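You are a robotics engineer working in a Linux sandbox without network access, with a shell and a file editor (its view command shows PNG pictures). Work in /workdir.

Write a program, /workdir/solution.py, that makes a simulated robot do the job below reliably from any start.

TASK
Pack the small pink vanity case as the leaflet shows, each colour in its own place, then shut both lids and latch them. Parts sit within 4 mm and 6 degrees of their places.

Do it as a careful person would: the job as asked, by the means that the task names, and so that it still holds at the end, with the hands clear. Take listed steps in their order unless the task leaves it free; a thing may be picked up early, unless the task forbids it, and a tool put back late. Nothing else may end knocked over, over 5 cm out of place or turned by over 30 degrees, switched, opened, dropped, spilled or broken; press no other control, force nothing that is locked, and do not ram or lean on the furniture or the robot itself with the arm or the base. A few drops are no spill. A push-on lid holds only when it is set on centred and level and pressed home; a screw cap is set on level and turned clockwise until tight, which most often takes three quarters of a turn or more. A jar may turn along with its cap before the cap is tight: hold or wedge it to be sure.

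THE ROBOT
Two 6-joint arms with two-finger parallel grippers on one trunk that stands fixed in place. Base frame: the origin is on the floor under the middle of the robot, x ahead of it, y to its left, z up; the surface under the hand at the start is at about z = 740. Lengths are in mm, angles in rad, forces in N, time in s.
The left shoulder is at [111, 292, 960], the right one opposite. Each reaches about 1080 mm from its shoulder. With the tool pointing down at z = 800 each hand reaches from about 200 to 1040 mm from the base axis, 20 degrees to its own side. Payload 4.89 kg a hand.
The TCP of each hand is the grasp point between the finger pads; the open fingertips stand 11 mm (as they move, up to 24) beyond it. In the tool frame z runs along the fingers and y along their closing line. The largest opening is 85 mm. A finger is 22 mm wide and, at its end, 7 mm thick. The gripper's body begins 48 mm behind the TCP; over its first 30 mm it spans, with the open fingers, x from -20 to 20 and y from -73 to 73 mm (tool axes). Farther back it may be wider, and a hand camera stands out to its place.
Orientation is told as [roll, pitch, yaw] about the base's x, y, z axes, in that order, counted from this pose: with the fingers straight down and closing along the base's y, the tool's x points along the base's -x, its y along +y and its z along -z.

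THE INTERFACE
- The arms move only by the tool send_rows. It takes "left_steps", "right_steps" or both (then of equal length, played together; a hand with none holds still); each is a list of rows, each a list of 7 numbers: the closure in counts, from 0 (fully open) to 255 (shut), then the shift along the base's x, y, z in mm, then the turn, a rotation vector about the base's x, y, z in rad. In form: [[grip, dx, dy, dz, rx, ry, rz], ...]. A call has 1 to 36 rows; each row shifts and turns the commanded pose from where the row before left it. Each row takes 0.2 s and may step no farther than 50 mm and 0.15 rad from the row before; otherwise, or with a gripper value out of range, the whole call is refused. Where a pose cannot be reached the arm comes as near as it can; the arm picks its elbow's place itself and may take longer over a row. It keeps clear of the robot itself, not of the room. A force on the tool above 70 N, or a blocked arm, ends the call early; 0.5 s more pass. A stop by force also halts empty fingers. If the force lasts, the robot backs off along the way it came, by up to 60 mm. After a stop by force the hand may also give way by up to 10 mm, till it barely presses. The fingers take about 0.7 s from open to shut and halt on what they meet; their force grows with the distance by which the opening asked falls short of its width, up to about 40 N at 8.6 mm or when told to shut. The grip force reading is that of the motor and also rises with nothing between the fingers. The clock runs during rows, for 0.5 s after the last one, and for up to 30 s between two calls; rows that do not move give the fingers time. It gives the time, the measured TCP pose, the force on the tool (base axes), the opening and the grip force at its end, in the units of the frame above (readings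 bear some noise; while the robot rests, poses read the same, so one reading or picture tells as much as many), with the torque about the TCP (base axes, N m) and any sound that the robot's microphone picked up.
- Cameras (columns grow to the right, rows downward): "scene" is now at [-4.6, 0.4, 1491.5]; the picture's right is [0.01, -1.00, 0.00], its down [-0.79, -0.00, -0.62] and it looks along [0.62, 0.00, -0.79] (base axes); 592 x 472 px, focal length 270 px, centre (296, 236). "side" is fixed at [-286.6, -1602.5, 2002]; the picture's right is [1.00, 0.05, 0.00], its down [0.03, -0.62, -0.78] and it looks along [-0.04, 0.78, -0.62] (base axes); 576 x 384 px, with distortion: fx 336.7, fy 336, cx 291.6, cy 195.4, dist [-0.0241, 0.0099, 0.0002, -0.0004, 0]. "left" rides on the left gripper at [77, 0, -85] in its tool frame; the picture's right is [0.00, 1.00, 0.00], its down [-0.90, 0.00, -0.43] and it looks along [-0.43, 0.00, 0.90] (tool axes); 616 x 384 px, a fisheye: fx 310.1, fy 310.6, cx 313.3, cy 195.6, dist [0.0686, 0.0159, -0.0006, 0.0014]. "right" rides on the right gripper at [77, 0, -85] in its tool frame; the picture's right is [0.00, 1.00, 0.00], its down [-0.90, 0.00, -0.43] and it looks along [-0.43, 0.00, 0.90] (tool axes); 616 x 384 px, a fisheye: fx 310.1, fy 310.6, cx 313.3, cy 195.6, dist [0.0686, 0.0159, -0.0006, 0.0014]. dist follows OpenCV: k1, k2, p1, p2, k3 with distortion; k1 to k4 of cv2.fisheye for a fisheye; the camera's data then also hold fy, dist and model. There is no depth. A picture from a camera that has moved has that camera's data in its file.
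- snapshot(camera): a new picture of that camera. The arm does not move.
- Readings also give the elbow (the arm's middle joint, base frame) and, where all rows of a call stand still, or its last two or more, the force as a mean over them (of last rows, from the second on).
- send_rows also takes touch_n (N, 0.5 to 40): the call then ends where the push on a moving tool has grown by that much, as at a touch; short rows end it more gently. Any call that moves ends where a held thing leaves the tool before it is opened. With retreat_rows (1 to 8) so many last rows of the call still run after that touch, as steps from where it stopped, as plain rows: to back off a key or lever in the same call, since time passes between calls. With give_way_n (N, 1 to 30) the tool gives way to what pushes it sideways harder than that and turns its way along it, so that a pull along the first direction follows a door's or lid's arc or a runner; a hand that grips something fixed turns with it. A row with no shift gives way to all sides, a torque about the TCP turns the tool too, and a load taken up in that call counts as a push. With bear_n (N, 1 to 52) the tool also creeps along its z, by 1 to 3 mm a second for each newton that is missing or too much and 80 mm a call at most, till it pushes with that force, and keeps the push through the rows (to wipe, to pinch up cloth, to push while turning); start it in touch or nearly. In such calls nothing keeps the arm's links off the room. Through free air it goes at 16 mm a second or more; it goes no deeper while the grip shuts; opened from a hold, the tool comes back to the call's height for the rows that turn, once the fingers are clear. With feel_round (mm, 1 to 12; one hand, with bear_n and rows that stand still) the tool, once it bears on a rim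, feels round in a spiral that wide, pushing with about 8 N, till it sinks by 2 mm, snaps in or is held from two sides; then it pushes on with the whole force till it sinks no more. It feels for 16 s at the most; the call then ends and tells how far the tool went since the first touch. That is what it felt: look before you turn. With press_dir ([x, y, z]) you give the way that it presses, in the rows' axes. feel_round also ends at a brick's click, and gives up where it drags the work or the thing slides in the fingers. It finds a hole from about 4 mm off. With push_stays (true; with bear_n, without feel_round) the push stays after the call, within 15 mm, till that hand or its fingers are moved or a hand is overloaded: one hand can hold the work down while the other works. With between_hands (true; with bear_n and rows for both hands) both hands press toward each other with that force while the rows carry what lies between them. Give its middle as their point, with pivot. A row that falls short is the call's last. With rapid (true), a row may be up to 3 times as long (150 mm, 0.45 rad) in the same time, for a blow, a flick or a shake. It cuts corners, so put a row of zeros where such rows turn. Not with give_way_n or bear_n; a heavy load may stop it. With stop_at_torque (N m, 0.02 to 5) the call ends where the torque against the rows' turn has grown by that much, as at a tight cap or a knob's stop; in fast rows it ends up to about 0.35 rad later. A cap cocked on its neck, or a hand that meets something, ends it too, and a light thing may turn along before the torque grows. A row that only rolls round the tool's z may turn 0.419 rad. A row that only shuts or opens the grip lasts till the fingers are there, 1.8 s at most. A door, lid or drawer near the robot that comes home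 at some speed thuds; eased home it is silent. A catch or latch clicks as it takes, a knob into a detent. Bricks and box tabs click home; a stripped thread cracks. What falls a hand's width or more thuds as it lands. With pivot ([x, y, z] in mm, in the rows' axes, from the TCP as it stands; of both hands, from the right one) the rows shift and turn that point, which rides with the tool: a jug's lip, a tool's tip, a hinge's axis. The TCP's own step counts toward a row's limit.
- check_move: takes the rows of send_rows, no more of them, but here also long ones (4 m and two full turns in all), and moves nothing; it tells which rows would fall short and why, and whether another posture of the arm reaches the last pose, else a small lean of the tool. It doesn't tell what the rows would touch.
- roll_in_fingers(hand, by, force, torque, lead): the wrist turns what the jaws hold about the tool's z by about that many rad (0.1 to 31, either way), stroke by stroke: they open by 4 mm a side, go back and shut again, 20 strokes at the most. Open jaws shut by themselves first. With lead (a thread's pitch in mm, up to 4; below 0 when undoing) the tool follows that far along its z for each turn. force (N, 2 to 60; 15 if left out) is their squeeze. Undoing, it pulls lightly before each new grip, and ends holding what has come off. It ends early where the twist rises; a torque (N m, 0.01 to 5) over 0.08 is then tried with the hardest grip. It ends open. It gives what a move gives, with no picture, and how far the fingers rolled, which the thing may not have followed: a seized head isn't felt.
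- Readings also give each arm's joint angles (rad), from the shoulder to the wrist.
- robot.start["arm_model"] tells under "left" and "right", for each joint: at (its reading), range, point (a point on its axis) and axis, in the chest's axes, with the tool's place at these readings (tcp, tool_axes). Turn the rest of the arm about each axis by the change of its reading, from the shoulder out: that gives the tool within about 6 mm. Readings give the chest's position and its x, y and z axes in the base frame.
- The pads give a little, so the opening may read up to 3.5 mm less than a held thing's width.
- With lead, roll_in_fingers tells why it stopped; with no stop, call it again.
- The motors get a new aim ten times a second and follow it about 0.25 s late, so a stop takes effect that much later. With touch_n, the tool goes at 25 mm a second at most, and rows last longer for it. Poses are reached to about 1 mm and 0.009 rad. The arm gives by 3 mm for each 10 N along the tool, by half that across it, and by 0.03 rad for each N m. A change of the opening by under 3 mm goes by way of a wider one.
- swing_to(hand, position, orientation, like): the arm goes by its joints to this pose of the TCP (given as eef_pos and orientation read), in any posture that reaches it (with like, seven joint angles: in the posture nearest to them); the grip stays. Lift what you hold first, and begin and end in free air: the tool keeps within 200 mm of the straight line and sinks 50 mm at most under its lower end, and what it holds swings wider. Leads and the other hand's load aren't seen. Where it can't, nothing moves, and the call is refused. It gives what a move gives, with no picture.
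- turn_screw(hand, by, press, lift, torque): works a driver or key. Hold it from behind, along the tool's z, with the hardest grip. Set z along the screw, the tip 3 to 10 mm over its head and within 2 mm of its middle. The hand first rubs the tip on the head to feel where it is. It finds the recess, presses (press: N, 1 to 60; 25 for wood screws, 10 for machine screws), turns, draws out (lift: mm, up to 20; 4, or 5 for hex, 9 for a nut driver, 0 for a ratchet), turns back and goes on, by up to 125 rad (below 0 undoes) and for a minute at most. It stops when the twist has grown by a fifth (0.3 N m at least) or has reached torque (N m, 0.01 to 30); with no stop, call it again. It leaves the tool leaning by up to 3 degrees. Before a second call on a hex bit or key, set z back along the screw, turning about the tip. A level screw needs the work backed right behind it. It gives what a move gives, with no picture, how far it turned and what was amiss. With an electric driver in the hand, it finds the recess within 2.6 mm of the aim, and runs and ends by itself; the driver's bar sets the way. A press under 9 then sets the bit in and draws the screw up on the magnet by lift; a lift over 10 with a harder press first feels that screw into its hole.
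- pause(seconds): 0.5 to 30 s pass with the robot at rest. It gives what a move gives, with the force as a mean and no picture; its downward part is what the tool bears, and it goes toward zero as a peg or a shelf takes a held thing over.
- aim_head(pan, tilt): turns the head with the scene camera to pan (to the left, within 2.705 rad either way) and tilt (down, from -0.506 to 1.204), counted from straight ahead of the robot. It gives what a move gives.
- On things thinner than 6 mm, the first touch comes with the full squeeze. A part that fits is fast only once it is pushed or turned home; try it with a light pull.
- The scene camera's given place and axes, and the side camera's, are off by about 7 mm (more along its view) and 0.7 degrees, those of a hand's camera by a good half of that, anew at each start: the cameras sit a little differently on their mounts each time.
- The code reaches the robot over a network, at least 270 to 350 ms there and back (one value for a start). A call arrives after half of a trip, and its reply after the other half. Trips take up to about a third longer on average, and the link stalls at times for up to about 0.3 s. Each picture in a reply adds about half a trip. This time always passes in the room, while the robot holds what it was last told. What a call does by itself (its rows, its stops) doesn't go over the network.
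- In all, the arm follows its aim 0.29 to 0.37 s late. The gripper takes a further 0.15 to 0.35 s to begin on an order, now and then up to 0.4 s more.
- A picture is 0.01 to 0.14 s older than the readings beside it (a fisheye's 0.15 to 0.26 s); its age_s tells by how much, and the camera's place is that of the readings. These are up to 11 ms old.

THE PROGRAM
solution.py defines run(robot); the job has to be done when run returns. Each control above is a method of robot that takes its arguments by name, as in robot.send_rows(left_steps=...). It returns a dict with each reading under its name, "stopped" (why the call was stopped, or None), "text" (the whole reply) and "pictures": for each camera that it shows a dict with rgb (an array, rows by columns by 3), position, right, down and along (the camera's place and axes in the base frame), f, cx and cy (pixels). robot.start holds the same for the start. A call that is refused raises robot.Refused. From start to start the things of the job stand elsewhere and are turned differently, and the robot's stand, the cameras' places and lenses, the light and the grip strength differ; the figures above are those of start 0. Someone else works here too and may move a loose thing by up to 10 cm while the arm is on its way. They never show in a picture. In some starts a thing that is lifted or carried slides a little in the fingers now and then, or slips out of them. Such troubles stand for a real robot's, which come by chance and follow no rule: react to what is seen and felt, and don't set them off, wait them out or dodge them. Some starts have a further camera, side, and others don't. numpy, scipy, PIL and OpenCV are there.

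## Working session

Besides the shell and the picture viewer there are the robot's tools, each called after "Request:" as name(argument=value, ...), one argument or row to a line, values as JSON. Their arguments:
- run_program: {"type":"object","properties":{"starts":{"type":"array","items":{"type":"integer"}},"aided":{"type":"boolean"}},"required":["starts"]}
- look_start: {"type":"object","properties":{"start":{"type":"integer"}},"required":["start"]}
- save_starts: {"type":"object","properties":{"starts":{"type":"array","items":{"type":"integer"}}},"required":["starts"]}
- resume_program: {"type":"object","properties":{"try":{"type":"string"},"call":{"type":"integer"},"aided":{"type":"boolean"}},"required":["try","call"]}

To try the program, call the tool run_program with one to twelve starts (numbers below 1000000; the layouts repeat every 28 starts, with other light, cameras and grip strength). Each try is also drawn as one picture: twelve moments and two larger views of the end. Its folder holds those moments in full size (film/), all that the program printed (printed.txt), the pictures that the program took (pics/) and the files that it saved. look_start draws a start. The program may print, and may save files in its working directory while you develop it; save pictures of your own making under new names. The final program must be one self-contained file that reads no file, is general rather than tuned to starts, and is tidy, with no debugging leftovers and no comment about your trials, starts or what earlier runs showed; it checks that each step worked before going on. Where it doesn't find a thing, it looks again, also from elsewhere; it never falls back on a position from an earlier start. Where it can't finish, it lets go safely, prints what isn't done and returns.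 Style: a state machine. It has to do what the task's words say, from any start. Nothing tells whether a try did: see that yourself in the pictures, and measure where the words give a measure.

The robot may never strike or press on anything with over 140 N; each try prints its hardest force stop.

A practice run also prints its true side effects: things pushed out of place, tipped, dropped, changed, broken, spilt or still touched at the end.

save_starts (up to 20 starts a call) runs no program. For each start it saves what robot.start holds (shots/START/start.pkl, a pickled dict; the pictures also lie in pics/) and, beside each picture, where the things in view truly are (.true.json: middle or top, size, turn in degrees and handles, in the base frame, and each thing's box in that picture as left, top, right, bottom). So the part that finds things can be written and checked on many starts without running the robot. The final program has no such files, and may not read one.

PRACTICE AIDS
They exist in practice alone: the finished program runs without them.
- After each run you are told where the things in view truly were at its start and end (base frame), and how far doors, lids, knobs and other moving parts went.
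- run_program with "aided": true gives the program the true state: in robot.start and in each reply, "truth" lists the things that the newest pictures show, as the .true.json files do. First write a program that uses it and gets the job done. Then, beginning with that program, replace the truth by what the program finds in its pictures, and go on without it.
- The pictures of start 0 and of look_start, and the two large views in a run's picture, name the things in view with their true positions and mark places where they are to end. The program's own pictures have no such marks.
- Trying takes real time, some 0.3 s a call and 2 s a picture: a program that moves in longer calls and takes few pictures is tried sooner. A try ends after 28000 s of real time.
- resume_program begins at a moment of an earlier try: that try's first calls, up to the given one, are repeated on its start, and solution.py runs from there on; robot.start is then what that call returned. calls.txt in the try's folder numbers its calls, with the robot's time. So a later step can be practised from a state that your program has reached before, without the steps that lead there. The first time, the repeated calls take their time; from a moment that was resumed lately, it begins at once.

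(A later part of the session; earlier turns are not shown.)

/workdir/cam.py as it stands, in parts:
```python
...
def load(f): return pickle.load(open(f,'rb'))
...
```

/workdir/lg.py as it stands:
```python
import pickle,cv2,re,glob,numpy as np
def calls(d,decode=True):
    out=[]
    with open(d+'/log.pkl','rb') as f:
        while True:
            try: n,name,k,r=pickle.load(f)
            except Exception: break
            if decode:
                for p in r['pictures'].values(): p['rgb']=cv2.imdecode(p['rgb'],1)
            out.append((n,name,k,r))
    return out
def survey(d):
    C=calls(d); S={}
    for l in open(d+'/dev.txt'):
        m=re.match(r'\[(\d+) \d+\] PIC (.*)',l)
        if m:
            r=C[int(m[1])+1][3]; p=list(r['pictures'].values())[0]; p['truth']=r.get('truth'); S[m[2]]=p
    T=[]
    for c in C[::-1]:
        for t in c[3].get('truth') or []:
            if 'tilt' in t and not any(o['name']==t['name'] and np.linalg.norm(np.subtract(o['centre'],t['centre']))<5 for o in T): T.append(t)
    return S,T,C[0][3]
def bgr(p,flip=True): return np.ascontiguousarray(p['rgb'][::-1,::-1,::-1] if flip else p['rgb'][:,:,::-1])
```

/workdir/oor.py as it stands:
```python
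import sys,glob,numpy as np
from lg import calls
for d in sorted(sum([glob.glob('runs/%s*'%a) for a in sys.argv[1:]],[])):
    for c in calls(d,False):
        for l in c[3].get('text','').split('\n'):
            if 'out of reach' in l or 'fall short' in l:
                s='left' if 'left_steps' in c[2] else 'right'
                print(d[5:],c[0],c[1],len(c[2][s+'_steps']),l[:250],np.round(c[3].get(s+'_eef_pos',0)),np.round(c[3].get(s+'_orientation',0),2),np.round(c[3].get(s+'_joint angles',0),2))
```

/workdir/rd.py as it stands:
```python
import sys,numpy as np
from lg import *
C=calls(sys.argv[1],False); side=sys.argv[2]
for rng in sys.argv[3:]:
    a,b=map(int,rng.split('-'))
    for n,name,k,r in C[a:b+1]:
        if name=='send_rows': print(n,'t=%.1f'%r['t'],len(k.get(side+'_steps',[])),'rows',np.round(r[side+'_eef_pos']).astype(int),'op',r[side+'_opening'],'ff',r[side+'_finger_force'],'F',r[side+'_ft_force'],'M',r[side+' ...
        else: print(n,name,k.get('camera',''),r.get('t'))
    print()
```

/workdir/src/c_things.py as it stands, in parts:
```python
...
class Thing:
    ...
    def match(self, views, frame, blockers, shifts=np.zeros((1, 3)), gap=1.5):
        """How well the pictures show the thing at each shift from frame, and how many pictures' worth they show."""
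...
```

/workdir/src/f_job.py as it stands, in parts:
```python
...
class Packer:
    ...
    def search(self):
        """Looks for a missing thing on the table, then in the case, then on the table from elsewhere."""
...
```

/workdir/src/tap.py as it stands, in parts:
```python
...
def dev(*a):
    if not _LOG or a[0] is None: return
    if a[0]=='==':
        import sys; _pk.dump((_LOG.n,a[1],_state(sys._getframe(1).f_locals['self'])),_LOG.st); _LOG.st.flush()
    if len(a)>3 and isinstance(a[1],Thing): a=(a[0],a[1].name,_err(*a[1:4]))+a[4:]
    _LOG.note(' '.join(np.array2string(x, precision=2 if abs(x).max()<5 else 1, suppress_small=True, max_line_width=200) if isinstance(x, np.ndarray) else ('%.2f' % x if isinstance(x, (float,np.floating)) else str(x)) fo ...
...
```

```bash
cd /workdir && awk -F'[][ ]' '$2>=300 && $2<=381' runs/018_start43/dev.txt | grep -v -e others -e plan -e STOP -e fits -e nominal| cut -c1-170
```

```text
[301 651] found lilac box at [239.5 192.4 750.1] ERR [ 0.5 -0.6  0.1] tilt 0.4/0 dyaw -0.3 0.84
[301 651] == choose lilac box
[301 651] == approach white box
[304 657] hover white box at [110.7 341.1 754.9] ERR [ 0.7  0.1 -1.1] tilt 1.5/0 dyaw 0.1 0.68 [ 0.49  0.1  -1.06]
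[305 663] == lift white box
[306 665] grip 50.70 [0.9  1.02 2.29]
[307 668] == carry white box
[309 672] == measure white box
[311 672] held white box at [-56.2 -41.  875.6] ERR [ 0.8 -1.  -0.4] tilt 0.4/1 dyaw -0.3 [-0.01  0.    0.29] -0.28 50.70
[311 672] == seat white box
[315 682] seat [0. 0. 0.] [ 0.26 -0.29 -0.38]
[315 682] == release white box
[318 687] == check white box
[320 689] sits white box at [-57.7 -41.9 842.3] ERR [0.3 0.1 0.3] tilt 0.0/0 dyaw -0.1 0.80 [0.02 0.08 0.  ] 1
[320 689] == choose white box
[320 689] == approach green box
[323 694] hover green box at [302.7 375.5 747.7] ERR [-0.3 -0.5 -2.3] tilt 5.9/0 dyaw 0.2 0.78 [-1.25 -0.42 -1.46]
[324 700] == lift green box
[325 702] grip 50.90 [0.78 0.02 0.61]
[326 705] == carry green box
[328 709] == measure green box
[330 709] held green box at [ 59.3  41.7 874.5] ERR [ 0.3 -1.3 -0.5] tilt 0.2/0 dyaw -0.6 [-0.35  0.    0.39] -0.38 50.90
[330 709] == seat green box
[334 719] seat [0. 0. 0.] [ 0.02  0.28 -1.5 ]
[334 719] == release green box
[337 724] == check green box
[339 726] sits green box at [ 57.   43.  842.3] ERR [-0.  -0.   0.3] tilt 0.0/0 dyaw -0.4 0.68 [-0.74  0.96 -0.  ] 1
[339 726] == choose green box
[339 726] == approach lilac box
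[342 730] hover lilac box at [240.1 192.  748.2] ERR [ 1.1 -1.  -1.8] tilt 1.5/0 dyaw -0.2 0.76 [ 0.62 -0.37 -1.9 ]
[343 736] == lift lilac box
[344 738] grip 51.70 [0.19 0.08 0.2 ]
[345 740] == carry lilac box
[347 744] == measure lilac box
[349 744] held lilac box at [-57.1  42.7 874.4] ERR [-0.1 -0.3  0.4] tilt 0.2/0 dyaw -0.1 [-0.45  0.   -0.12] 0.28 51.70
[349 744] == seat lilac box
[351 751] seat [0. 0. 0.] [ 0.5  -0.27  0.12]
[351 751] == release lilac box
[354 756] == check lilac box
[356 758] sits lilac box at [-56.9  45.3 842.3] ERR [0.1 0.3 0.3] tilt 0.0/0 dyaw 0.1 0.80 [0.82 3.29 0.  ] 1
[356 758] == inspect lilac box
[362 770] sits green box at [ 57.4  45.5 842.3] ERR [ 0.4 -0.5  0.3] tilt 0.0/0 dyaw -0.2 0.75 [-0.32  3.48  0.  ] 3
[362 770] AMISS green box at [ 57.3  45.6 842.8] ERR [ 0.3 -0.4  0.8] tilt 0.8/0 dyaw -0.2 0.75
[362 770] sits lilac box at [-57.   45.1 842.3] ERR [0.  0.1 0.3] tilt 0.0/0 dyaw 0.1 0.82 [0.72 3.09 0.  ] 3
[362 770] AMISS lilac box at [-56.9  45.1 842.8] ERR [0.1 0.1 0.8] tilt 0.3/0 dyaw 0.1 0.82
[362 770] sits white box at [-57.1 -39.5 842.3] ERR [-0.1 -0.5  0.3] tilt 0.0/0 dyaw 0.1 0.84 [0.64 2.54 0.  ] 3
[362 770] == choose lilac box
[362 770] == approach lemon box
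[365 776] hover lemon box at [-45.  327.4 752.8] ERR [-0.  -1.6 -3.2] tilt 2.0/0 dyaw -0.5 0.69 [-0.15 -1.64 -2.8 ]
[366 782] == lift lemon box
[367 784] grip 51.40 [-1.35  0.89 -0.34]
[368 786] == carry lemon box
[370 791] == measure lemon box
[372 791] held lemon box at [ 59.2 -41.5 874.9] ERR [-0.8 -0.5 -0.1] tilt 0.3/0 dyaw 0.1 [-0.92  0.   -0.03] -0.36 51.40
[372 791] == seat lemon box
[376 800] seat [0. 0. 0.] [ 0.16 -0.04 -0.64]
[376 800] == release lemon box
[379 806] == check lemon box
[381 808] sits lemon box at [ 58.5 -43.7 842.3] ERR [0.5 0.3 0.3] tilt 0.0/0 dyaw -0.4 0.80 [ 0.82 -1.66  0.  ] 1
[381 808] == choose lemon box
[381 808] == make_room green box
[381 808] == search green box
```

```bash
cd /workdir && python oor.py 015 017 018;  python rd.py runs/018_start43 left 349-356; python rd.py runs/018_start43 left 330-338;python rd.py runs/018_start43 left 372-379; python rd.py runs/018_start43 left 488-492
```

```text
018_start45 472 send_rows 9 left hand out of reach, approached as far as the arm can: row 3 (row 3: the arm would meet the robot's body; short by 13.0 mm and 0.0 rad) [292. 210. 792.] [ 0.   -0.22 -0.07] [0.35 0.07 0.   2.78 3.07 1.64 0.27]
349 snapshot right None
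350 t=747.2 4 rows [476  -2 888] op 51.7 ff 32.6 F [-0.3, 0.2, 0.5] M [-0.01, 0.03, 0.02]  []
351 t=750.6 13 rows [476  -2 862] op 51.7 ff 32.9 F [0.1, -0.1, 1.1] M [-0.02, -0.07, 0.0] row 13 (left hand): the force on the tool changed []
352 t=752.3 1 rows [476  -2 862] op 57.0 ff 0.1 F [-0.1, -0.8, 0.2] M [0.0, 0.02, 0.01]  []
353 t=754.7 7 rows [476  -2 892] op 57.0 ff 0.0 F [0.5, -0.3, -0.4] M [0.02, 0.0, 0.01]  []
354 t=756.4 4 rows [476  -2 922] op 57.0 ff 0.0 F [0.0, 0.1, -0.9] M [0.0, -0.01, -0.02]  []
355 t=757.9 1 rows [476  -2 922] op 70.1 ff 0.1 F [-0.2, -0.4, -0.1] M [-0.01, -0.01, 0.04]  []
356 snapshot left None

330 snapshot right None
331 t=712.4 4 rows [593  -3 889] op 50.9 ff 32.9 F [-0.6, 0.0, -0.6] M [-0.04, 0.02, 0.0]  []
332 t=713.7 2 rows [593  -2 889] op 50.9 ff 32.2 F [0.2, -0.1, -0.6] M [-0.03, 0.02, 0.03]  []
333 t=715.0 2 rows [592  -2 889] op 50.9 ff 32.1 F [0.2, 0.7, -0.3] M [-0.01, -0.03, 0.0]  []
334 t=718.6 13 rows [592  -2 862] op 50.9 ff 32.5 F [0.1, -0.3, 0.9] M [0.04, 0.06, 0.01] row 13 (left hand): the force on the tool changed []
335 t=720.1 1 rows [592  -2 862] op 56.8 ff 0.1 F [-0.6, 0.9, 0.5] M [-0.02, -0.01, -0.01]  []
336 t=722.3 7 rows [592  -2 892] op 56.8 ff 0.1 F [0.3, 0.5, -0.2] M [0.0, 0.03, -0.01]  []
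337 t=724.1 4 rows [592  -2 922] op 56.8 ff 0.1 F [-1.1, 0.7, -0.4] M [-0.02, 0.0, 0.03]  []
338 t=725.6 1 rows [592  -2 922] op 69.4 ff 0.0 F [0.2, 0.1, 0.2] M [0.0, -0.01, 0.0]  []

372 snapshot right None
373 t=794.7 4 rows [589 -86 888] op 51.4 ff 32.6 F [-0.4, 0.1, -0.6] M [0.02, 0.0, -0.02]  []
374 t=795.8 1 rows [589 -86 888] op 51.4 ff 32.4 F [0.0, 0.4, -0.6] M [-0.03, 0.01, 0.0]  []
375 t=796.9 1 rows [589 -86 887] op 51.4 ff 32.3 F [-0.6, 0.7, 0.6] M [-0.02, 0.03, 0.0]  []
376 t=800.2 13 rows [590 -86 861] op 51.4 ff 32.5 F [0.1, 0.2, 0.2] M [0.02, -0.01, -0.01] row 12 (left hand): the force on the tool changed []
377 t=801.9 1 rows [590 -86 861] op 56.9 ff 0.1 F [0.0, 0.0, 1.1] M [-0.01, 0.0, 0.02]  []
378 t=804.2 7 rows [590 -86 891] op 56.9 ff 0.0 F [-0.4, -0.4, -0.3] M [0.05, 0.01, 0.0]  []
379 t=806.0 4 rows [590 -86 921] op 56.9 ff 0.0 F [0.4, -0.6, 0.8] M [-0.02, 0.0, -0.03]  []

488 t=1015.9 13 rows [544 -37 983] op 85.1 ff 0.1 F [-0.3, 0.0, 0.3] M [-0.02, 0.01, 0.0]  []
489 snapshot left None
490 t=1019.8 5 rows [612   6 920] op 62.2 ff 0.1 F [0.4, 0.1, 0.3] M [-0.03, 0.05, -0.02]  []
491 t=1027.8 28 rows [612   6 921] op 62.2 ff 0.1 F [-0.1, -0.7, -0.5] M [-0.02, -0.02, -0.01]  []
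492 t=1030.7 4 rows [612   6 921] op 62.2 ff 0.0 F [0.0, 0.3, 0.1] M [-0.01, -0.02, -0.03]  []
```

```bash
cd /workdir && python - <<'E'
from lg import calls
import numpy as np
C=list(calls('runs/018_start43',False))
pos=np.array(C[0][3]['left_eef_pos'])
for c in C[1:]:
    if 'left_steps' in c[2] and c[1]=='send_rows':
        pos=pos+np.array(c[2]['left_steps'])[:,1:4].sum(0)
        e=np.array(c[3]['left_eef_pos'])-pos
        if c[3]['stopped']: pos=np.array(c[3]['left_eef_pos'])
        elif c[0]>360 and c[0]%3==0 or c[0]>480: print(c[0],len(c[2]['left_steps']),np.round(e,1),np.round(pos),[l[:100] for l in c[3]['text'].split('\n') if ':' not in l[:24] or 'hand' in l])
E
```

```text
363 16 [-1.1  1.4 -1.8] [489. 285. 873.] ["left joints allow a turn about the tool's z of: [1.571, -4.538]"]
366 20 [-1.2  0.9 -0.6] [489. 285. 776.] ["left joints allow a turn about the tool's z of: [1.571, -4.538]"]
369 18 [ 0.6  0.4 -0.2] [591. -86. 895.] ["left joints allow a turn about the tool's z of: [3.491, -2.443]"]
375 1 [-0.9  1.2 -0.1] [590. -87. 887.] ["left joints allow a turn about the tool's z of: [3.491, -2.443]"]
378 7 [ 0.   0.  -0.5] [590. -86. 891.] ["left joints allow a turn about the tool's z of: [3.491, -2.443]"]
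384 11 [1.  1.  0.4] [366.  52. 995.] ["left joints allow a turn about the tool's z of: [4.189, -1.92]"]
390 9 [0.  0.4 0.5] [ 712.  395. 1005.] ["left joints allow a turn about the tool's z of: [2.094, -3.84]"]
396 9 [0.9 0.8 1.2] [492. -16. 965.] ["left joints allow a turn about the tool's z of: [2.269, -3.665]"]
402 11 [0.1 1.8 0.1] [366.  52. 995.] ["left joints allow a turn about the tool's z of: [4.189, -1.92]"]
408 9 [1.5 2.2 1.4] [ 712.  395. 1005.] ["left joints allow a turn about the tool's z of: [2.094, -3.84]"]
414 9 [0.6 2.  1.5] [492. -16. 965.] ["left joints allow a turn about the tool's z of: [2.269, -3.665]"]
420 11 [0.2 2.3 1.7] [366.  52. 995.] ["left joints allow a turn about the tool's z of: [4.189, -1.92]"]
426 9 [0.7 3.  1.6] [ 712.  395. 1005.] ["left joints allow a turn about the tool's z of: [2.094, -3.84]"]
432 9 [1.  3.7 1.1] [492. -16. 965.] ["left joints allow a turn about the tool's z of: [2.269, -3.665]"]
438 11 [0.5 3.4 1.1] [366.  52. 995.] ["left joints allow a turn about the tool's z of: [4.189, -1.92]"]
444 9 [0.3 4.5 1.6] [ 712.  395. 1005.] ["left joints allow a turn about the tool's z of: [2.094, -3.84]"]
450 9 [0.5 4.9 1.6] [492. -16. 965.] ["left joints allow a turn about the tool's z of: [2.269, -3.665]"]
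456 11 [0.2 5.2 1.9] [366.  52. 995.] ["left joints allow a turn about the tool's z of: [4.014, -1.92]"]
462 9 [0.7 5.6 1.1] [ 712.  395. 1005.] ["left joints allow a turn about the tool's z of: [2.094, -3.84]"]
468 9 [0.6 5.5 1.8] [492. -16. 965.] ["left joints allow a turn about the tool's z of: [2.269, -3.665]"]
474 11 [0.4 6.7 2. ] [366.  52. 995.] ["left joints allow a turn about the tool's z of: [4.014, -1.92]"]
480 9 [1.  6.8 2.3] [ 712.  395. 1005.] ["left joints allow a turn about the tool's z of: [2.094, -3.84]"]
482 10 [0.5 7.1 2.5] [ 474.  383. 1002.] ["left joints allow a turn about the tool's z of: [1.222, -4.712]"]
484 12 [1.  7.  1.7] [579. -17. 965.] ["left joints allow a turn about the tool's z of: [1.571, -4.363]"]
486 9 [0.8 7.2 2.4] [492. -16. 965.] ["left joints allow a turn about the tool's z of: [2.269, -3.665]"]
488 13 [0.7 7.  1.8] [543. -44. 982.] ["left joints allow a turn about the tool's z of: [3.491, -2.443]"]
490 5 [0.7 7.5 1.9] [611.  -2. 918.] ["left joints allow a turn about the tool's z of: [3.491, -2.443]"]
491 28 [0.5 7.5 2.4] [611.  -2. 918.] ["left joints allow a turn about the tool's z of: [0.349, -5.585]"]
492 4 [0.5 7.6 2.4] [611.  -2. 918.] ["left joints allow a turn about the tool's z of: [0.349, -5.585]"]
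493 19 [1.4 6.3 1.8] [ 424.  252. 1064.] ["left joints allow a turn about the tool's z of: [1.396, -4.538]"]
```

```bash
cd /workdir && python - <<'E'
from lg import calls
import numpy as np
from scipy.spatial.transform import Rotation as R
C=list(calls('runs/018_start43',False))
for dec in (None,2,1,0):
  for rdec in ([None,4,3,2][[None,2,1,0].index(dec)],):
    pos=np.array(C[0][3]['left_eef_pos']); E=[]; rot=R.identity(); F=[]
    for c in C[1:]:
        if 'left_steps' in c[2] and c[1]=='send_rows':
            r=np.array(c[2]['left_steps'])
            pos=pos+(r[:,1:4] if dec is None else np.round(r[:,1:4],dec)).sum(0)
            for v in (r[:,4:] if rdec is None else np.round(r[:,4:],rdec)): rot=R.from_rotvec(v)*rot
            m=R.from_euler('xyz',c[3]['left_orientation'])
            e=np.array(c[3]['left_eef_pos'])-pos
            if c[3]['stopped']: pos=np.array(c[3]['left_eef_pos']); rot=m
            elif c[0]>380: E.append(e); F.append((m*rot.inv()).as_rotvec()*1000)
    E=np.array(E);F=np.array(F); print(dec,np.round(E[:10].mean(0),1),np.round(E[-10:].mean(0),1),rdec,np.round(F[:10].mean(0),1),np.round(F[-10:].mean(0),1))
E
```

```text
None [0.5 0.8 0.4] [0.8 7.1 2.1] None [-1.5 -1.   1.2] [-1.   1.5  4.2]
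2 [0.5 0.8 0.5] [0.8 7.5 2.5] 4 [-1.4 -0.9  1.4] [0.  1.3 3.1]
1 [-0.2  0.4 -0.4] [-0.2  0.6 -0.2] 3 [-1.9 -2.1  6.7] [-15.8  -2.4  44.1]
0 [ 2.3  2.  -1.2] [-28.3  30.8 -51.5] 2 [  5.8 -12.8 -64.7] [  -6.9 -144.2 -291.1]
```

```bash
cd /workdir && cat > bx.py <<'E'
import sys,glob,re,numpy as np
from lg import calls
for d in sorted(sum([glob.glob('runs/%s*'%a) for a in sys.argv[1:]],[])):
    C=calls(d,False); L=open(d+'/dev.txt').read().split('\n')
    for i,l in enumerate(L):
        m=re.match(r'\[(\d+) \d+\] == release (\w+) box',l)
        if m:
            n=int(m[1]); a,b=C[n][3],C[n+1][3]
            s=next((x for x in L[i:i+6] if 'sits' in x),None)
            if not s: continue
            off=np.array(re.search(r'\[([^\[]*)\] \d$',s)[1].split(),float)
            tc=np.array(a['left_eef_pos']); o=np.round(tc/50-[.66,.1,0])*50
            h=next(x for x in L[i::-1] if '] held' in x); e=re.search(r'ERR \[([^\]]*)\]',h); e=e and np.array(e[1].split(),float)
            sg=1 if m[2] in('green','lilac') else -1
            print(d[5:],m[2].ljust(6),'op %.1f->%.1f dt %.2f'%(a['left_opening'],b['left_opening'],b['t']-a['t']),'z %.1f'%tc[2],np.round(a['left_orientation'],2),'outward off %.1f'%(sg*off[1]),'heldErr %.1f'%(sg*e[1]) if e is not None else '')
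E
python bx.py 017 018
```

```text
017_start41 green  op 51.1->57.0 dt 1.70 z 865.1 [0.   0.01 0.  ] outward off -0.1 heldErr -0.2
017_start41 white  op 50.6->56.8 dt 1.60 z 862.6 [-0.    0.02  0.  ] outward off -0.5 heldErr 0.1
017_start41 lilac  op 52.1->56.7 dt 1.60 z 862.7 [ 0. -0.  0.] outward off 0.8 heldErr 0.3
017_start41 lemon  op 51.4->56.7 dt 1.60 z 864.7 [0.   0.46 0.  ] outward off -0.5 heldErr 0.9
017_start44 green  op 50.8->56.7 dt 1.80 z 861.7 [-0.  0.  0.] outward off 0.3 heldErr -0.2
017_start44 white  op 51.4->57.3 dt 1.70 z 864.4 [-0.   -0.01  0.  ] outward off 0.4 heldErr -0.2
017_start44 lilac  op 51.9->57.1 dt 1.80 z 864.1 [-0.   -0.2   0.01] outward off -1.2 heldErr 0.5
017_start44 lemon  op 51.2->56.0 dt 1.60 z 862.4 [ 0.    0.23 -0.  ] outward off 0.3 heldErr 0.5
018_start42 green  op 50.9->56.3 dt 2.10 z 863.3 [-0.   -0.01  0.  ] outward off 0.0 heldErr 0.2
018_start42 white  op 50.4->56.2 dt 2.10 z 863.1 [-0.  0.  0.] outward off 0.6 heldErr 0.3
018_start42 lemon  op 51.4->57.0 dt 1.70 z 863.4 [ 0.  0. -0.] outward off 0.4 heldErr -0.1
018_start42 lilac  op 51.9->56.8 dt 1.60 z 863.0 [ 0.01 -0.21 -0.  ] outward off 0.3 heldErr 0.6
018_start43 white  op 50.7->56.8 dt 1.80 z 864.5 [ 0.01 -0.   -0.  ] outward off -0.1 heldErr 1.0
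018_start43 green  op 50.9->56.8 dt 1.50 z 861.8 [0.   0.01 0.  ] outward off 1.0 heldErr -1.3
018_start43 lilac  op 51.7->57.0 dt 1.70 z 862.5 [-0.   -0.01 -0.  ] outward off 3.3 heldErr -0.3
018_start43 lemon  op 51.4->56.9 dt 1.70 z 861.3 [0. 0. 0.] outward off 1.7 heldErr 0.5
018_start45 white  op 50.6->57.1 dt 1.60 z 863.3 [-0.01 -0.    0.  ] outward off -0.4 heldErr 0.3
018_start45 green  op 50.8->56.9 dt 1.40 z 862.6 [ 0.01  0.01 -0.  ] outward off -0.0 heldErr -0.9
018_start45 lemon  op 51.4->55.3 dt 1.60 z 870.8 [-0.01 -0.22  0.  ] outward off -0.1 heldErr 0.1
018_start47 green  op 50.6->57.1 dt 1.90 z 861.4 [-0.  0.  0.] outward off -0.6 heldErr 0.4
018_start47 lemon  op 50.8->56.8 dt 1.50 z 863.2 [ 0. -0.  0.] outward off -0.1 heldErr -0.1
018_start47 white  op 50.6->56.9 dt 1.50 z 862.5 [ 0.   -0.01  0.  ] outward off -0.6 heldErr -0.1
018_start47 lilac  op 51.8->56.9 dt 1.70 z 863.4 [-0.    0.43 -0.  ] outward off 1.5 heldErr 0.7
018_start48 green  op 51.7->56.3 dt 1.80 z 861.9 [-0.   -0.    0.01] outward off -1.1 heldErr -0.1
018_start48 white  op 51.2->56.6 dt 1.70 z 864.1 [-0. -0.  0.] outward off 0.3 heldErr -0.7
018_start48 lilac  op 52.1->56.0 dt 2.00 z 862.8 [ 0.   -0.21  0.  ] outward off 0.7 heldErr 0.3
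018_start48 lemon  op 51.5->56.4 dt 2.00 z 862.2 [ 0.   -0.41  0.  ] outward off 2.1 heldErr -0.6
018_start48 green  op 51.3->56.3 dt 1.70 z 863.3 [ 0. -0.  0.] outward off -1.2 heldErr 0.4
018_start49 lemon  op 51.0->56.4 dt 1.60 z 863.9 [-0.  0. -0.] outward off 0.6 heldErr -1.2
018_start49 white  op 51.2->56.2 dt 1.60 z 861.6 [-0.  0.  0.] outward off 0.5 heldErr -0.6
018_start49 lilac  op 52.1->56.0 dt 1.60 z 861.8 [ 0.    0.43 -0.01] outward off -1.3 heldErr 0.6
018_start49 green  op 51.1->56.3 dt 1.60 z 861.3 [0.   0.   0.01] outward off -0.1 heldErr -0.0
```

```bash
cd /workdir && python - <<'E'
from lg import calls
import numpy as np
C=list(calls('runs/018_start43',False))
for c in C[286:400]:
    T=c[3].get('truth')
    if T and c[3]['pictures']:
        print(c[0],list(c[3]['pictures']),[(t['name'].split()[0],t['centre'],t['yaw']) for t in T if t['centre'][2]>835 and any(w in t['name'] for w in('tray','wispy','brow','hoop','cotton'))])
print(C[356][3]['truth'][0])
E
```

```text
291 ['left'] [('small', [534.0, -45.0, 849.0], -90.0)]
293 ['left'] [('small', [534.0, -45.0, 849.0], -90.0)]
295 ['left'] [('small', [534.0, -45.0, 849.0], -90.0)]
297 ['left'] [('small', [534.0, -45.0, 849.0], -90.0)]
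299 ['left'] [('small', [534.0, -45.0, 849.0], -90.0)]
301 ['left'] [('small', [534.0, -45.0, 849.0], -90.0)]
304 ['left'] [('small', [534.0, -45.0, 849.0], -90.0)]
310 ['left'] [('small', [534.0, -45.0, 849.0], -90.0), ('cotton', [476.0, -85.0, 876.0], -90.0)]
311 ['right'] [('small', [534.0, -45.0, 849.0], -90.0), ('cotton', [476.0, -85.0, 876.0], -90.0)]
320 ['left'] [('small', [534.0, -45.0, 849.0], -90.0), ('cotton', [475.0, -87.0, 842.0], -90.0)]
323 ['left'] [('small', [534.0, -45.0, 849.0], -90.0), ('cotton', [475.0, -87.0, 842.0], -90.0)]
329 ['left'] [('small', [534.0, -45.0, 849.0], -90.0), ('wispy', [592.0, -2.0, 875.0], 91.0), ('cotton', [475.0, -87.0, 842.0], -90.0)]
330 ['right'] [('small', [534.0, -45.0, 849.0], -90.0), ('wispy', [592.0, -2.0, 875.0], 91.0), ('cotton', [475.0, -87.0, 842.0], -90.0)]
339 ['left'] [('small', [534.0, -45.0, 849.0], -90.0), ('wispy', [590.0, -2.0, 842.0], 91.0), ('cotton', [475.0, -87.0, 842.0], -90.0)]
342 ['left'] [('small', [534.0, -45.0, 849.0], -90.0), ('wispy', [590.0, -2.0, 842.0], 91.0), ('cotton', [475.0, -87.0, 842.0], -90.0)]
348 ['left'] [('small', [534.0, -45.0, 849.0], -90.0), ('wispy', [590.0, -2.0, 842.0], 91.0), ('cotton', [475.0, -87.0, 842.0], -90.0), ('brow', [476.0, -2.0, 874.0], -90.0)]
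349 ['right'] [('small', [534.0, -45.0, 849.0], -90.0), ('wispy', [590.0, -2.0, 842.0], 91.0), ('cotton', [475.0, -87.0, 842.0], -90.0), ('brow', [476.0, -2.0, 874.0], -90.0)]
356 ['left'] [('small', [534.0, -43.0, 849.0], -90.0), ('wispy', [590.0, 1.0, 842.0], 91.0), ('cotton', [476.0, -84.0, 842.0], -90.0), ('brow', [476.0, 0.0, 842.0], -90.0)]
358 ['left'] [('small', [534.0, -43.0, 849.0], -90.0), ('wispy', [590.0, 1.0, 842.0], 91.0), ('cotton', [476.0, -84.0, 842.0], -90.0), ('brow', [476.0, 0.0, 842.0], -90.0)]
360 ['left'] [('small', [534.0, -43.0, 849.0], -90.0), ('wispy', [590.0, 1.0, 842.0], 91.0), ('cotton', [476.0, -84.0, 842.0], -90.0), ('brow', [476.0, 0.0, 842.0], -90.0)]
362 ['left'] [('small', [534.0, -43.0, 849.0], -90.0), ('wispy', [590.0, 1.0, 842.0], 91.0), ('cotton', [476.0, -84.0, 842.0], -90.0), ('brow', [476.0, 0.0, 842.0], -90.0)]
365 ['left'] [('small', [534.0, -43.0, 849.0], -90.0), ('wispy', [590.0, 1.0, 842.0], 91.0), ('cotton', [476.0, -84.0, 842.0], -90.0), ('brow', [476.0, 0.0, 842.0], -90.0)]
371 ['left'] [('small', [534.0, -43.0, 849.0], -90.0), ('wispy', [590.0, 1.0, 842.0], 91.0), ('cotton', [476.0, -84.0, 842.0], -90.0), ('brow', [476.0, 0.0, 842.0], -90.0), ('hoop', [593.0, -86.0, 875.0], -90.0)]
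372 ['right'] [('small', [534.0, -43.0, 849.0], -90.0), ('wispy', [590.0, 1.0, 842.0], 91.0), ('cotton', [476.0, -84.0, 842.0], -90.0), ('brow', [476.0, 0.0, 842.0], -90.0), ('hoop', [593.0, -86.0, 875.0], -90.0)]
381 ['left'] [('small', [535.0, -46.0, 849.0], -91.0), ('wispy', [591.0, -2.0, 842.0], 90.0), ('cotton', [476.0, -86.0, 842.0], -91.0), ('brow', [477.0, -2.0, 842.0], -91.0), ('hoop', [591.0, -89.0, 842.0], -90.0)]
383 ['left'] [('small', [535.0, -46.0, 849.0], -91.0), ('wispy', [591.0, -2.0, 842.0], 90.0), ('cotton', [476.0, -86.0, 842.0], -91.0), ('brow', [477.0, -2.0, 842.0], -91.0), ('hoop', [591.0, -89.0, 842.0], -90.0)]
385 ['left'] [('small', [535.0, -46.0, 849.0], -91.0), ('wispy', [591.0, -2.0, 842.0], 90.0), ('cotton', [476.0, -86.0, 842.0], -91.0), ('brow', [477.0, -2.0, 842.0], -91.0), ('hoop', [591.0, -89.0, 842.0], -90.0)]
387 ['left'] [('small', [535.0, -46.0, 849.0], -91.0), ('wispy', [591.0, -2.0, 842.0], 90.0), ('cotton', [476.0, -86.0, 842.0], -91.0), ('brow', [477.0, -2.0, 842.0], -91.0), ('hoop', [591.0, -89.0, 842.0], -90.0)]
389 ['left'] [('small', [535.0, -46.0, 849.0], -91.0), ('wispy', [591.0, -2.0, 842.0], 90.0), ('cotton', [476.0, -86.0, 842.0], -91.0), ('brow', [477.0, -2.0, 842.0], -91.0), ('hoop', [591.0, -89.0, 842.0], -90.0)]
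391 ['left'] [('small', [535.0, -46.0, 849.0], -91.0), ('wispy', [591.0, -2.0, 842.0], 90.0), ('cotton', [476.0, -86.0, 842.0], -91.0), ('brow', [477.0, -2.0, 842.0], -91.0), ('hoop', [591.0, -89.0, 842.0], -90.0)]
393 ['left'] [('small', [535.0, -46.0, 849.0], -91.0), ('wispy', [591.0, -2.0, 842.0], 90.0), ('cotton', [476.0, -86.0, 842.0], -91.0), ('brow', [477.0, -2.0, 842.0], -91.0), ('hoop', [591.0, -89.0, 842.0], -90.0)]
395 ['left'] [('small', [535.0, -46.0, 849.0], -91.0), ('wispy', [591.0, -2.0, 842.0], 90.0), ('cotton', [476.0, -86.0, 842.0], -91.0), ('brow', [477.0, -2.0, 842.0], -91.0), ('hoop', [591.0, -89.0, 842.0], -90.0)]
397 ['left'] [('small', [535.0, -46.0, 849.0], -91.0), ('wispy', [591.0, -2.0, 842.0], 90.0), ('cotton', [476.0, -86.0, 842.0], -91.0), ('brow', [477.0, -2.0, 842.0], -91.0), ('hoop', [591.0, -89.0, 842.0], -90.0)]
399 ['left'] [('small', [535.0, -46.0, 849.0], -91.0), ('wispy', [591.0, -2.0, 842.0], 90.0), ('cotton', [476.0, -86.0, 842.0], -91.0), ('brow', [477.0, -2.0, 842.0], -91.0), ('hoop', [591.0, -89.0, 842.0], -90.0)]
{'name': 'case divider', 'centre': [573.0, -46.0, 781.0], 'size': [178.0, 3.0, 60.0], 'yaw': 90.0, 'tilt': 0, 'foot_top_z': [751.0, 811.0]}
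```

```bash
cd /workdir && ls start0/pics shots | head -40; ls shots/0/pics 2>/dev/null; python -c "
import json,glob
f=sorted(glob.glob('shots/*/pics/*scene*.true.json'))[0]; d=json.load(open(f)); print(f)
for t in (d if isinstance(d,list) else d['things']): print(t)
" | cut -c1-260
```

```text
shots:
0
1
10
11
12
13
14
15
16
17
18
19
2
20
21
22
23
24
25
26
27
3
4
5
6
7
8
9

start0/pics:
000_left.json
000_left.png
000_right.json
000_right.png
000_scene.json
000_scene.png
000_side.json
000_side.png
000_left.json
000_left.png
000_left.true.json
000_right.json
000_right.png
000_right.true.json
000_scene.json
000_scene.png
000_scene.true.json
000_side.json
000_side.png
000_side.true.json
shots/0/pics/000_scene.true.json
{'name': 'case divider', 'centre': [646.0, -367.0, 776.0], 'size': [178.0, 3.0, 60.0], 'yaw': -90.0, 'tilt': 2, 'foot_top_z': [746.0, 806.0], 'box': [375, 209, 427, 222]}
{'name': 'case divider', 'centre': [684.0, -367.0, 776.0], 'size': [178.0, 3.0, 60.0], 'yaw': -90.0, 'tilt': 2, 'foot_top_z': [746.0, 806.0], 'box': [374, 202, 424, 214]}
{'name': 'matte lip colour', 'centre': [565.0, 168.0, 782.0], 'size': [22.0, 22.0, 72.0], 'yaw': -179.0, 'tilt': 0, 'foot_top_z': [746.0, 818.0], 'box': [245, 221, 252, 238]}
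{'name': 'matte lip colour', 'centre': [520.0, 482.0, 776.0], 'size': [22.0, 22.0, 72.0], 'yaw': 51.0, 'tilt': 0, 'foot_top_z': [740.0, 812.0], 'box': [148, 231, 162, 246]}
{'name': 'matte lip colour', 'centre': [585.0, 230.0, 782.0], 'size': [22.0, 22.0, 72.0], 'yaw': -17.0, 'tilt': 0, 'foot_top_z': [746.0, 818.0], 'box': [228, 216, 238, 234]}
{'name': 'matte lip colour', 'centre': [619.0, 164.0, 782.0], 'size': [22.0, 22.0, 72.0], 'yaw': 158.0, 'tilt': 0, 'foot_top_z': [746.0, 818.0], 'box': [249, 209, 253, 222]}
{'name': 'nail lacquer', 'centre': [365.0, 138.0, 782.0], 'size': [29.0, 29.0, 72.0], 'yaw': 94.0, 'tilt': 0, 'foot_top_z': [746.0, 818.0], 'box': [247, 274, 258, 292]}
{'name': 'nail lacquer', 'centre': [438.0, 164.0, 782.0], 'size': [29.0, 29.0, 72.0], 'yaw': -16.0, 'tilt': 0, 'foot_top_z': [746.0, 818.0], 'box': [242, 253, 253, 271]}
{'name': 'nail lacquer', 'centre': [633.0, 353.0, 782.0], 'size': [29.0, 29.0, 72.0], 'yaw': -172.0, 'tilt': 0, 'foot_top_z': [746.0, 818.0], 'box': [196, 206, 207, 224]}
{'name': 'skin tint', 'centre': [465.0, 287.0, 782.0], 'size': [36.0, 36.0, 73.0], 'yaw': -5.0, 'tilt': 0, 'foot_top_z': [746.0, 819.0], 'box': [203, 244, 218, 264]}
{'name': 'skin tint', 'centre': [496.0, 460.0, 758.0], 'size': [36.0, 36.0, 73.0], 'yaw': 179.0, 'tilt': 90, 'foot_top_z': [735.0, 782.0], 'box': [149, 244, 175, 255]}
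{'name': 'small lift-out tray', 'centre': [508.0, -386.0, 766.0], 'size': [175.0, 234.0, 40.0], 'yaw': 89.0, 'tilt': 0, 'foot_top_z': [746.0, 786.0], 'box': [381, 221, 452, 283]}
{'name': 'wispy lash box', 'centre': [827.0, 234.0, 750.0], 'size': [52.0, 90.0, 20.0], 'yaw': -156.0, 'tilt': 0, 'foot_top_z': [740.0, 760.0], 'box': [230, 177, 255, 194]}
{'name': 'cotton pad box', 'centre': [715.0, 236.0, 755.0], 'size': [52.0, 90.0, 20.0], 'yaw': 83.0, 'tilt': 6, 'foot_top_z': [740.0, 770.0], 'box': [228, 195, 248, 214]}
{'name': 'brow palette', 'centre': [421.0, 481.0, 750.0], 'size': [52.0, 90.0, 20.0], 'yaw': -82.0, 'tilt': 0, 'foot_top_z': [740.0, 760.0], 'box': [136, 256, 161, 285]}
{'name': 'hoop earring box', 'centre': [637.0, 434.0, 754.0], 'size': [52.0, 70.0, 20.0], 'yaw': -153.0, 'tilt': 5, 'foot_top_z': [740.0, 767.0], 'box': [170, 210, 193, 229]}
```

View /workdir/start0/pics/000_scene.png

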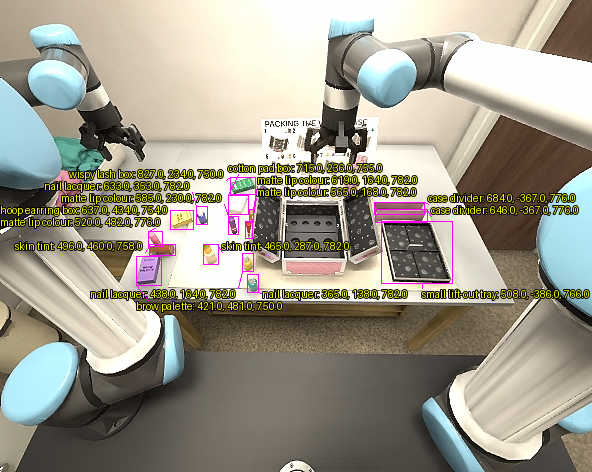

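View /workdir/runs/018_start43/film.png

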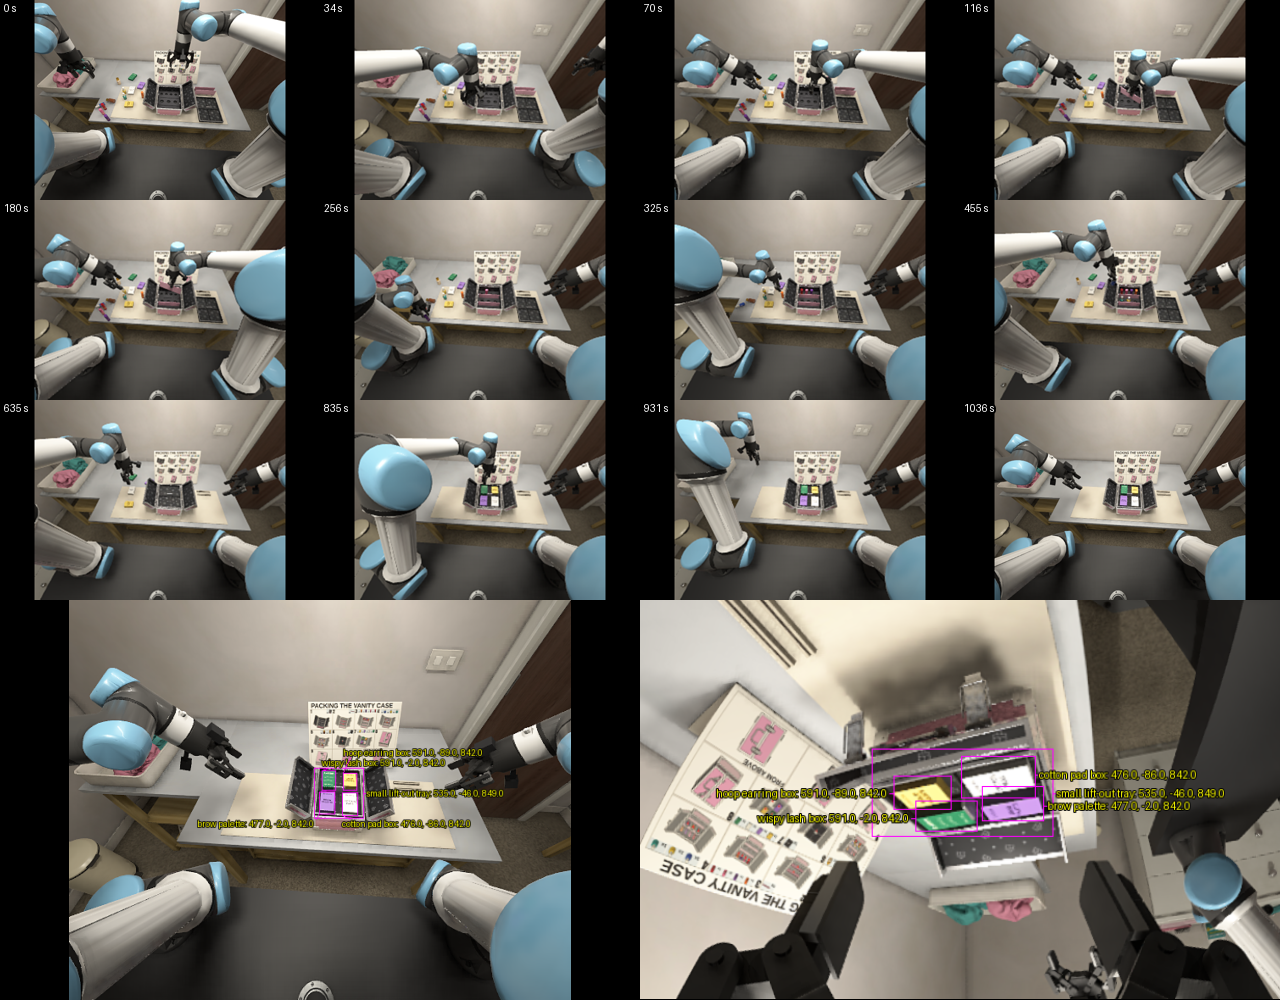

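```bash
cd /workdir && awk -F'[][ ]' '$2>=43 && $2<=140' runs/018_start47/dev.txt | grep -v -e others -e plan -e STOP -e '==' | cut -c1-150; python rd.py runs/018_start47 right 72-98 | grep -v -e snapshot -e check_move | cut -c1-130
```

```text
[45 106] hover front divider at [ 149.3 -323.   774. ] ERR [-1.7 -1.  -2. ] tilt 1.8/2 dyaw -0.2 0.59 [-0.18 -1.38 -0.12]
[47 112] grip 3.00 [-0.89 -0.78  0.38]
[52 121] fits [0.5  0.57 0.67] 90.34
[52 121] nominal front divider at [-40.4   1.8 896.6] ERR [0.6 0.8 6.6] tilt 0.3/6 dyaw -0.4
[52 121] held front divider at [-40.7   1.3 889.3] ERR [ 0.3  0.3 -0.7] tilt 4.9/6 dyaw -0.4 [ 0.6 -0.   7.3] 90.34 3.00
[56 124] fits [0.67 0.67 0.68] 10.42
[56 124] nominal front divider at [-40.4   0.  894.9] ERR [ 0.6  0.  -0.1] tilt 0.3/1 dyaw -0.3
[56 124] held front divider at [-40.4  -0.1 894.7] ERR [ 0.6 -0.1 -0.3] tilt 0.3/1 dyaw -0.3 [0.14 0.   0.13] -0.03 3.00
[60 139] seat [0. 0. 0.] [ 0.4 -0.1  6.7]
[65 146] sits front divider at [-39.6   0.4 781. ] ERR [ 0.4 -0.6  0. ] tilt 0.0/0 dyaw -0.0 0.40 [ 0.37 -0.36  0.  ] 1
[68 154] hover back divider at [ 111.8 -323.8  775.8] ERR [-1.2 -1.8 -0.2] tilt 2.8/2 dyaw 0.1 0.55 [ 0.07 -2.47 -0.2 ]
[70 160] grip 3.00 [-0.13  1.33 -1.75]
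[75 170] fits [0.64 0.64 0.65] 21.79
[75 170] nominal back divider at [ 38.2   2.1 893.8] ERR [ 0.2 -0.9 -0.2] tilt 0.2/1 dyaw -0.2
[75 170] held back divider at [ 38.4   2.6 892.8] ERR [ 0.4 -0.4 -1.2] tilt 0.2/1 dyaw -0.2 [-0.5   0.    0.96] 0.20 2.70
[79 179] eased [-1.32 -3.39  0.  ]
[80 181] seat [0. 0. 0.] [ 0.6 -0.2 53.1]
[85 186] fits [0.62 0.63 0.64] 18.61
[85 186] nominal back divider at [ 38.4  -0.3 896.9] ERR [ 0.4 -1.3 -1.1] tilt 0.3/0 dyaw -0.2
[85 186] held back divider at [ 38.6   0.1 896. ] ERR [ 0.6 -0.9 -2. ] tilt 0.3/0 dyaw -0.2 [-0.42  0.    0.81] 0.14 2.70
[88 195] seat [0. 0. 0.] [-1.3  1.1 52.9]
[93 199] fits [0.64 0.64 0.64] 21.87
[93 199] nominal back divider at [ 41.   -0.4 894.3] ERR [-0.  -0.4 -1.7] tilt 0.3/1 dyaw -0.3
[93 199] held back divider at [ 41.   -0.4 894. ] ERR [-0.  -0.4 -2. ] tilt 0.3/1 dyaw -0.3 [-0.03  0.    0.26] 0.18 2.70
[97 211] seat [1.3 0.  0. ] [-0.2  0.2 39.1]
[102 215] fits [0.65 0.65 0.65] 25.88
[102 215] nominal back divider at [ 41.7   0.2 894.4] ERR [ 0.7 -0.8 -1.6] tilt 0.4/0 dyaw -0.2
[102 215] held back divider at [ 41.7   0.3 894.2] ERR [ 0.7 -0.7 -1.8] tilt 0.4/0 dyaw -0.2 [-0.07  0.    0.26] 0.16 2.70
[106 226] seat [0.65 1.13 0.  ] [ 2.2 -0.3 51.8]
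[111 230] fits [0.64 0.64 0.64] 36.97
[111 230] nominal back divider at [ 38.9   1.3 896.8] ERR [-0.1 -0.7 -2.2] tilt 0.3/0 dyaw -0.4
[111 230] held back divider at [ 38.9   1.4 896.8] ERR [-0.1 -0.6 -2.2] tilt 0.3/0 dyaw -0.4 [-0.14  0.    0.  ] 0.14 2.70
[114 240] seat [-0.65  1.13  0.  ] [ 0.8 -0.6 45.4]
[119 244] fits [0.63 0.63 0.64] 35.92
[119 244] nominal back divider at [ 38.5   0.7 896.4] ERR [ 0.5 -0.3 -2.6] tilt 0.5/0 dyaw -0.1
[119 244] held back divider at [ 38.5   0.7 896.2] ERR [ 0.5 -0.3 -2.8] tilt 0.5/0 dyaw -0.1 [0.05 0.   0.22] 0.14 2.70
[124 257] seat [-1.3  0.   0. ] [ 0.4  0.6 51.1]
[129 261] fits [0.64 0.64 0.64] 9.01
[129 261] nominal back divider at [ 38.8  -1.4 893.4] ERR [-0.2 -0.4 -2.6] tilt 0.4/0 dyaw -0.5
[129 261] held back divider at [ 38.7  -1.6 893.7] ERR [-0.3 -0.6 -2.3] tilt 0.4/0 dyaw -0.5 [ 0.22  0.   -0.26] 0.08 2.70
[133 271] eased [-0.38  3.1  -0.  ]
[134 278] seat [-0.65 -1.13  0.  ] [ 1.01 -0.02 -2.54]
[139 286] sits back divider at [ 39.4  -0.4 781. ] ERR [-0.6 -0.4 -0. ] tilt 0.0/0 dyaw 0.1 0.56 [-0.37  0.58 -0.  ] 1
[140 290] cpu 2.0
72 t=169.6 29 rows [ 514 -107  924] op 2.7 ff 33.3 F [0.4, -0.9, -0.1] M [0.01, -0.04, -0.01]  []
76 t=173.5 7 rows [ 516 -109  882] op 2.7 ff 33.8 F [0.3, 0.8, -0.9] M [0.02, -0.01, 0.01]  []
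77 t=176.0 8 rows [ 522 -110  881] op 2.7 ff 33.6 F [0.7, -3.1, 0.0] M [-0.06, 0.0, -0.09]  []
78 t=177.5 3 rows [ 523 -110  881] op 2.7 ff 33.5 F [-1.3, -3.4, 0.5] M [-0.09, -0.02, 0.06]  []
79 t=178.8 2 rows [ 522 -110  882] op 2.7 ff 33.6 F [-0.3, -0.2, 0.2] M [-0.02, 0.02, 0.03]  []
80 t=181.4 31 rows [ 523 -110  866] op 2.7 ff 33.5 F [1.1, -2.9, -1.1] M [-0.18, -0.05, -0.09] row 9 (right hand): the force on th
81 t=183.3 5 rows [ 523 -110  883] op 2.7 ff 33.6 F [-0.7, -2.1, -1.0] M [-0.18, 0.01, -0.02]  []
82 t=185.7 7 rows [ 514 -110  928] op 2.7 ff 33.6 F [-0.9, 0.0, 0.2] M [-0.04, 0.01, 0.01]  []
86 t=189.7 7 rows [ 516 -111  883] op 2.7 ff 33.6 F [0.0, -0.2, -0.3] M [-0.02, 0.01, 0.03]  []
87 t=192.2 8 rows [ 522 -112  883] op 2.7 ff 33.8 F [0.0, 0.0, 0.8] M [-0.02, -0.02, 0.01]  []
88 t=195.0 31 rows [ 521 -111  866] op 2.7 ff 33.8 F [0.6, -0.4, 0.2] M [0.0, -0.03, -0.03] row 10 (right hand): the force on the 
89 t=196.9 5 rows [ 521 -112  882] op 2.7 ff 33.8 F [0.3, 1.0, -0.2] M [0.02, 0.03, 0.01]  []
90 t=199.2 7 rows [ 517 -110  926] op 2.7 ff 33.3 F [0.4, 0.0, -0.2] M [-0.01, -0.01, 0.06]  []
94 t=203.2 7 rows [ 520 -111  883] op 2.7 ff 33.5 F [0.0, -0.3, 0.1] M [-0.01, 0.03, -0.01]  []
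95 t=205.7 8 rows [ 524 -112  883] op 2.7 ff 33.9 F [1.1, 0.9, -1.3] M [0.01, 0.04, -0.04]  []
96 t=207.1 2 rows [ 524 -111  884] op 2.7 ff 33.6 F [-0.2, -0.3, -0.6] M [-0.02, -0.01, 0.0]  []
97 t=210.8 31 rows [ 524 -111  853] op 2.7 ff 33.6 F [-1.0, 0.2, -1.5] M [0.01, 0.02, -0.04] row 15 (right hand): the force on the
98 t=212.9 6 rows [ 524 -110  883] op 2.7 ff 33.2 F [-0.1, -2.0, -1.0] M [-0.2, 0.01, 0.0]  []
```

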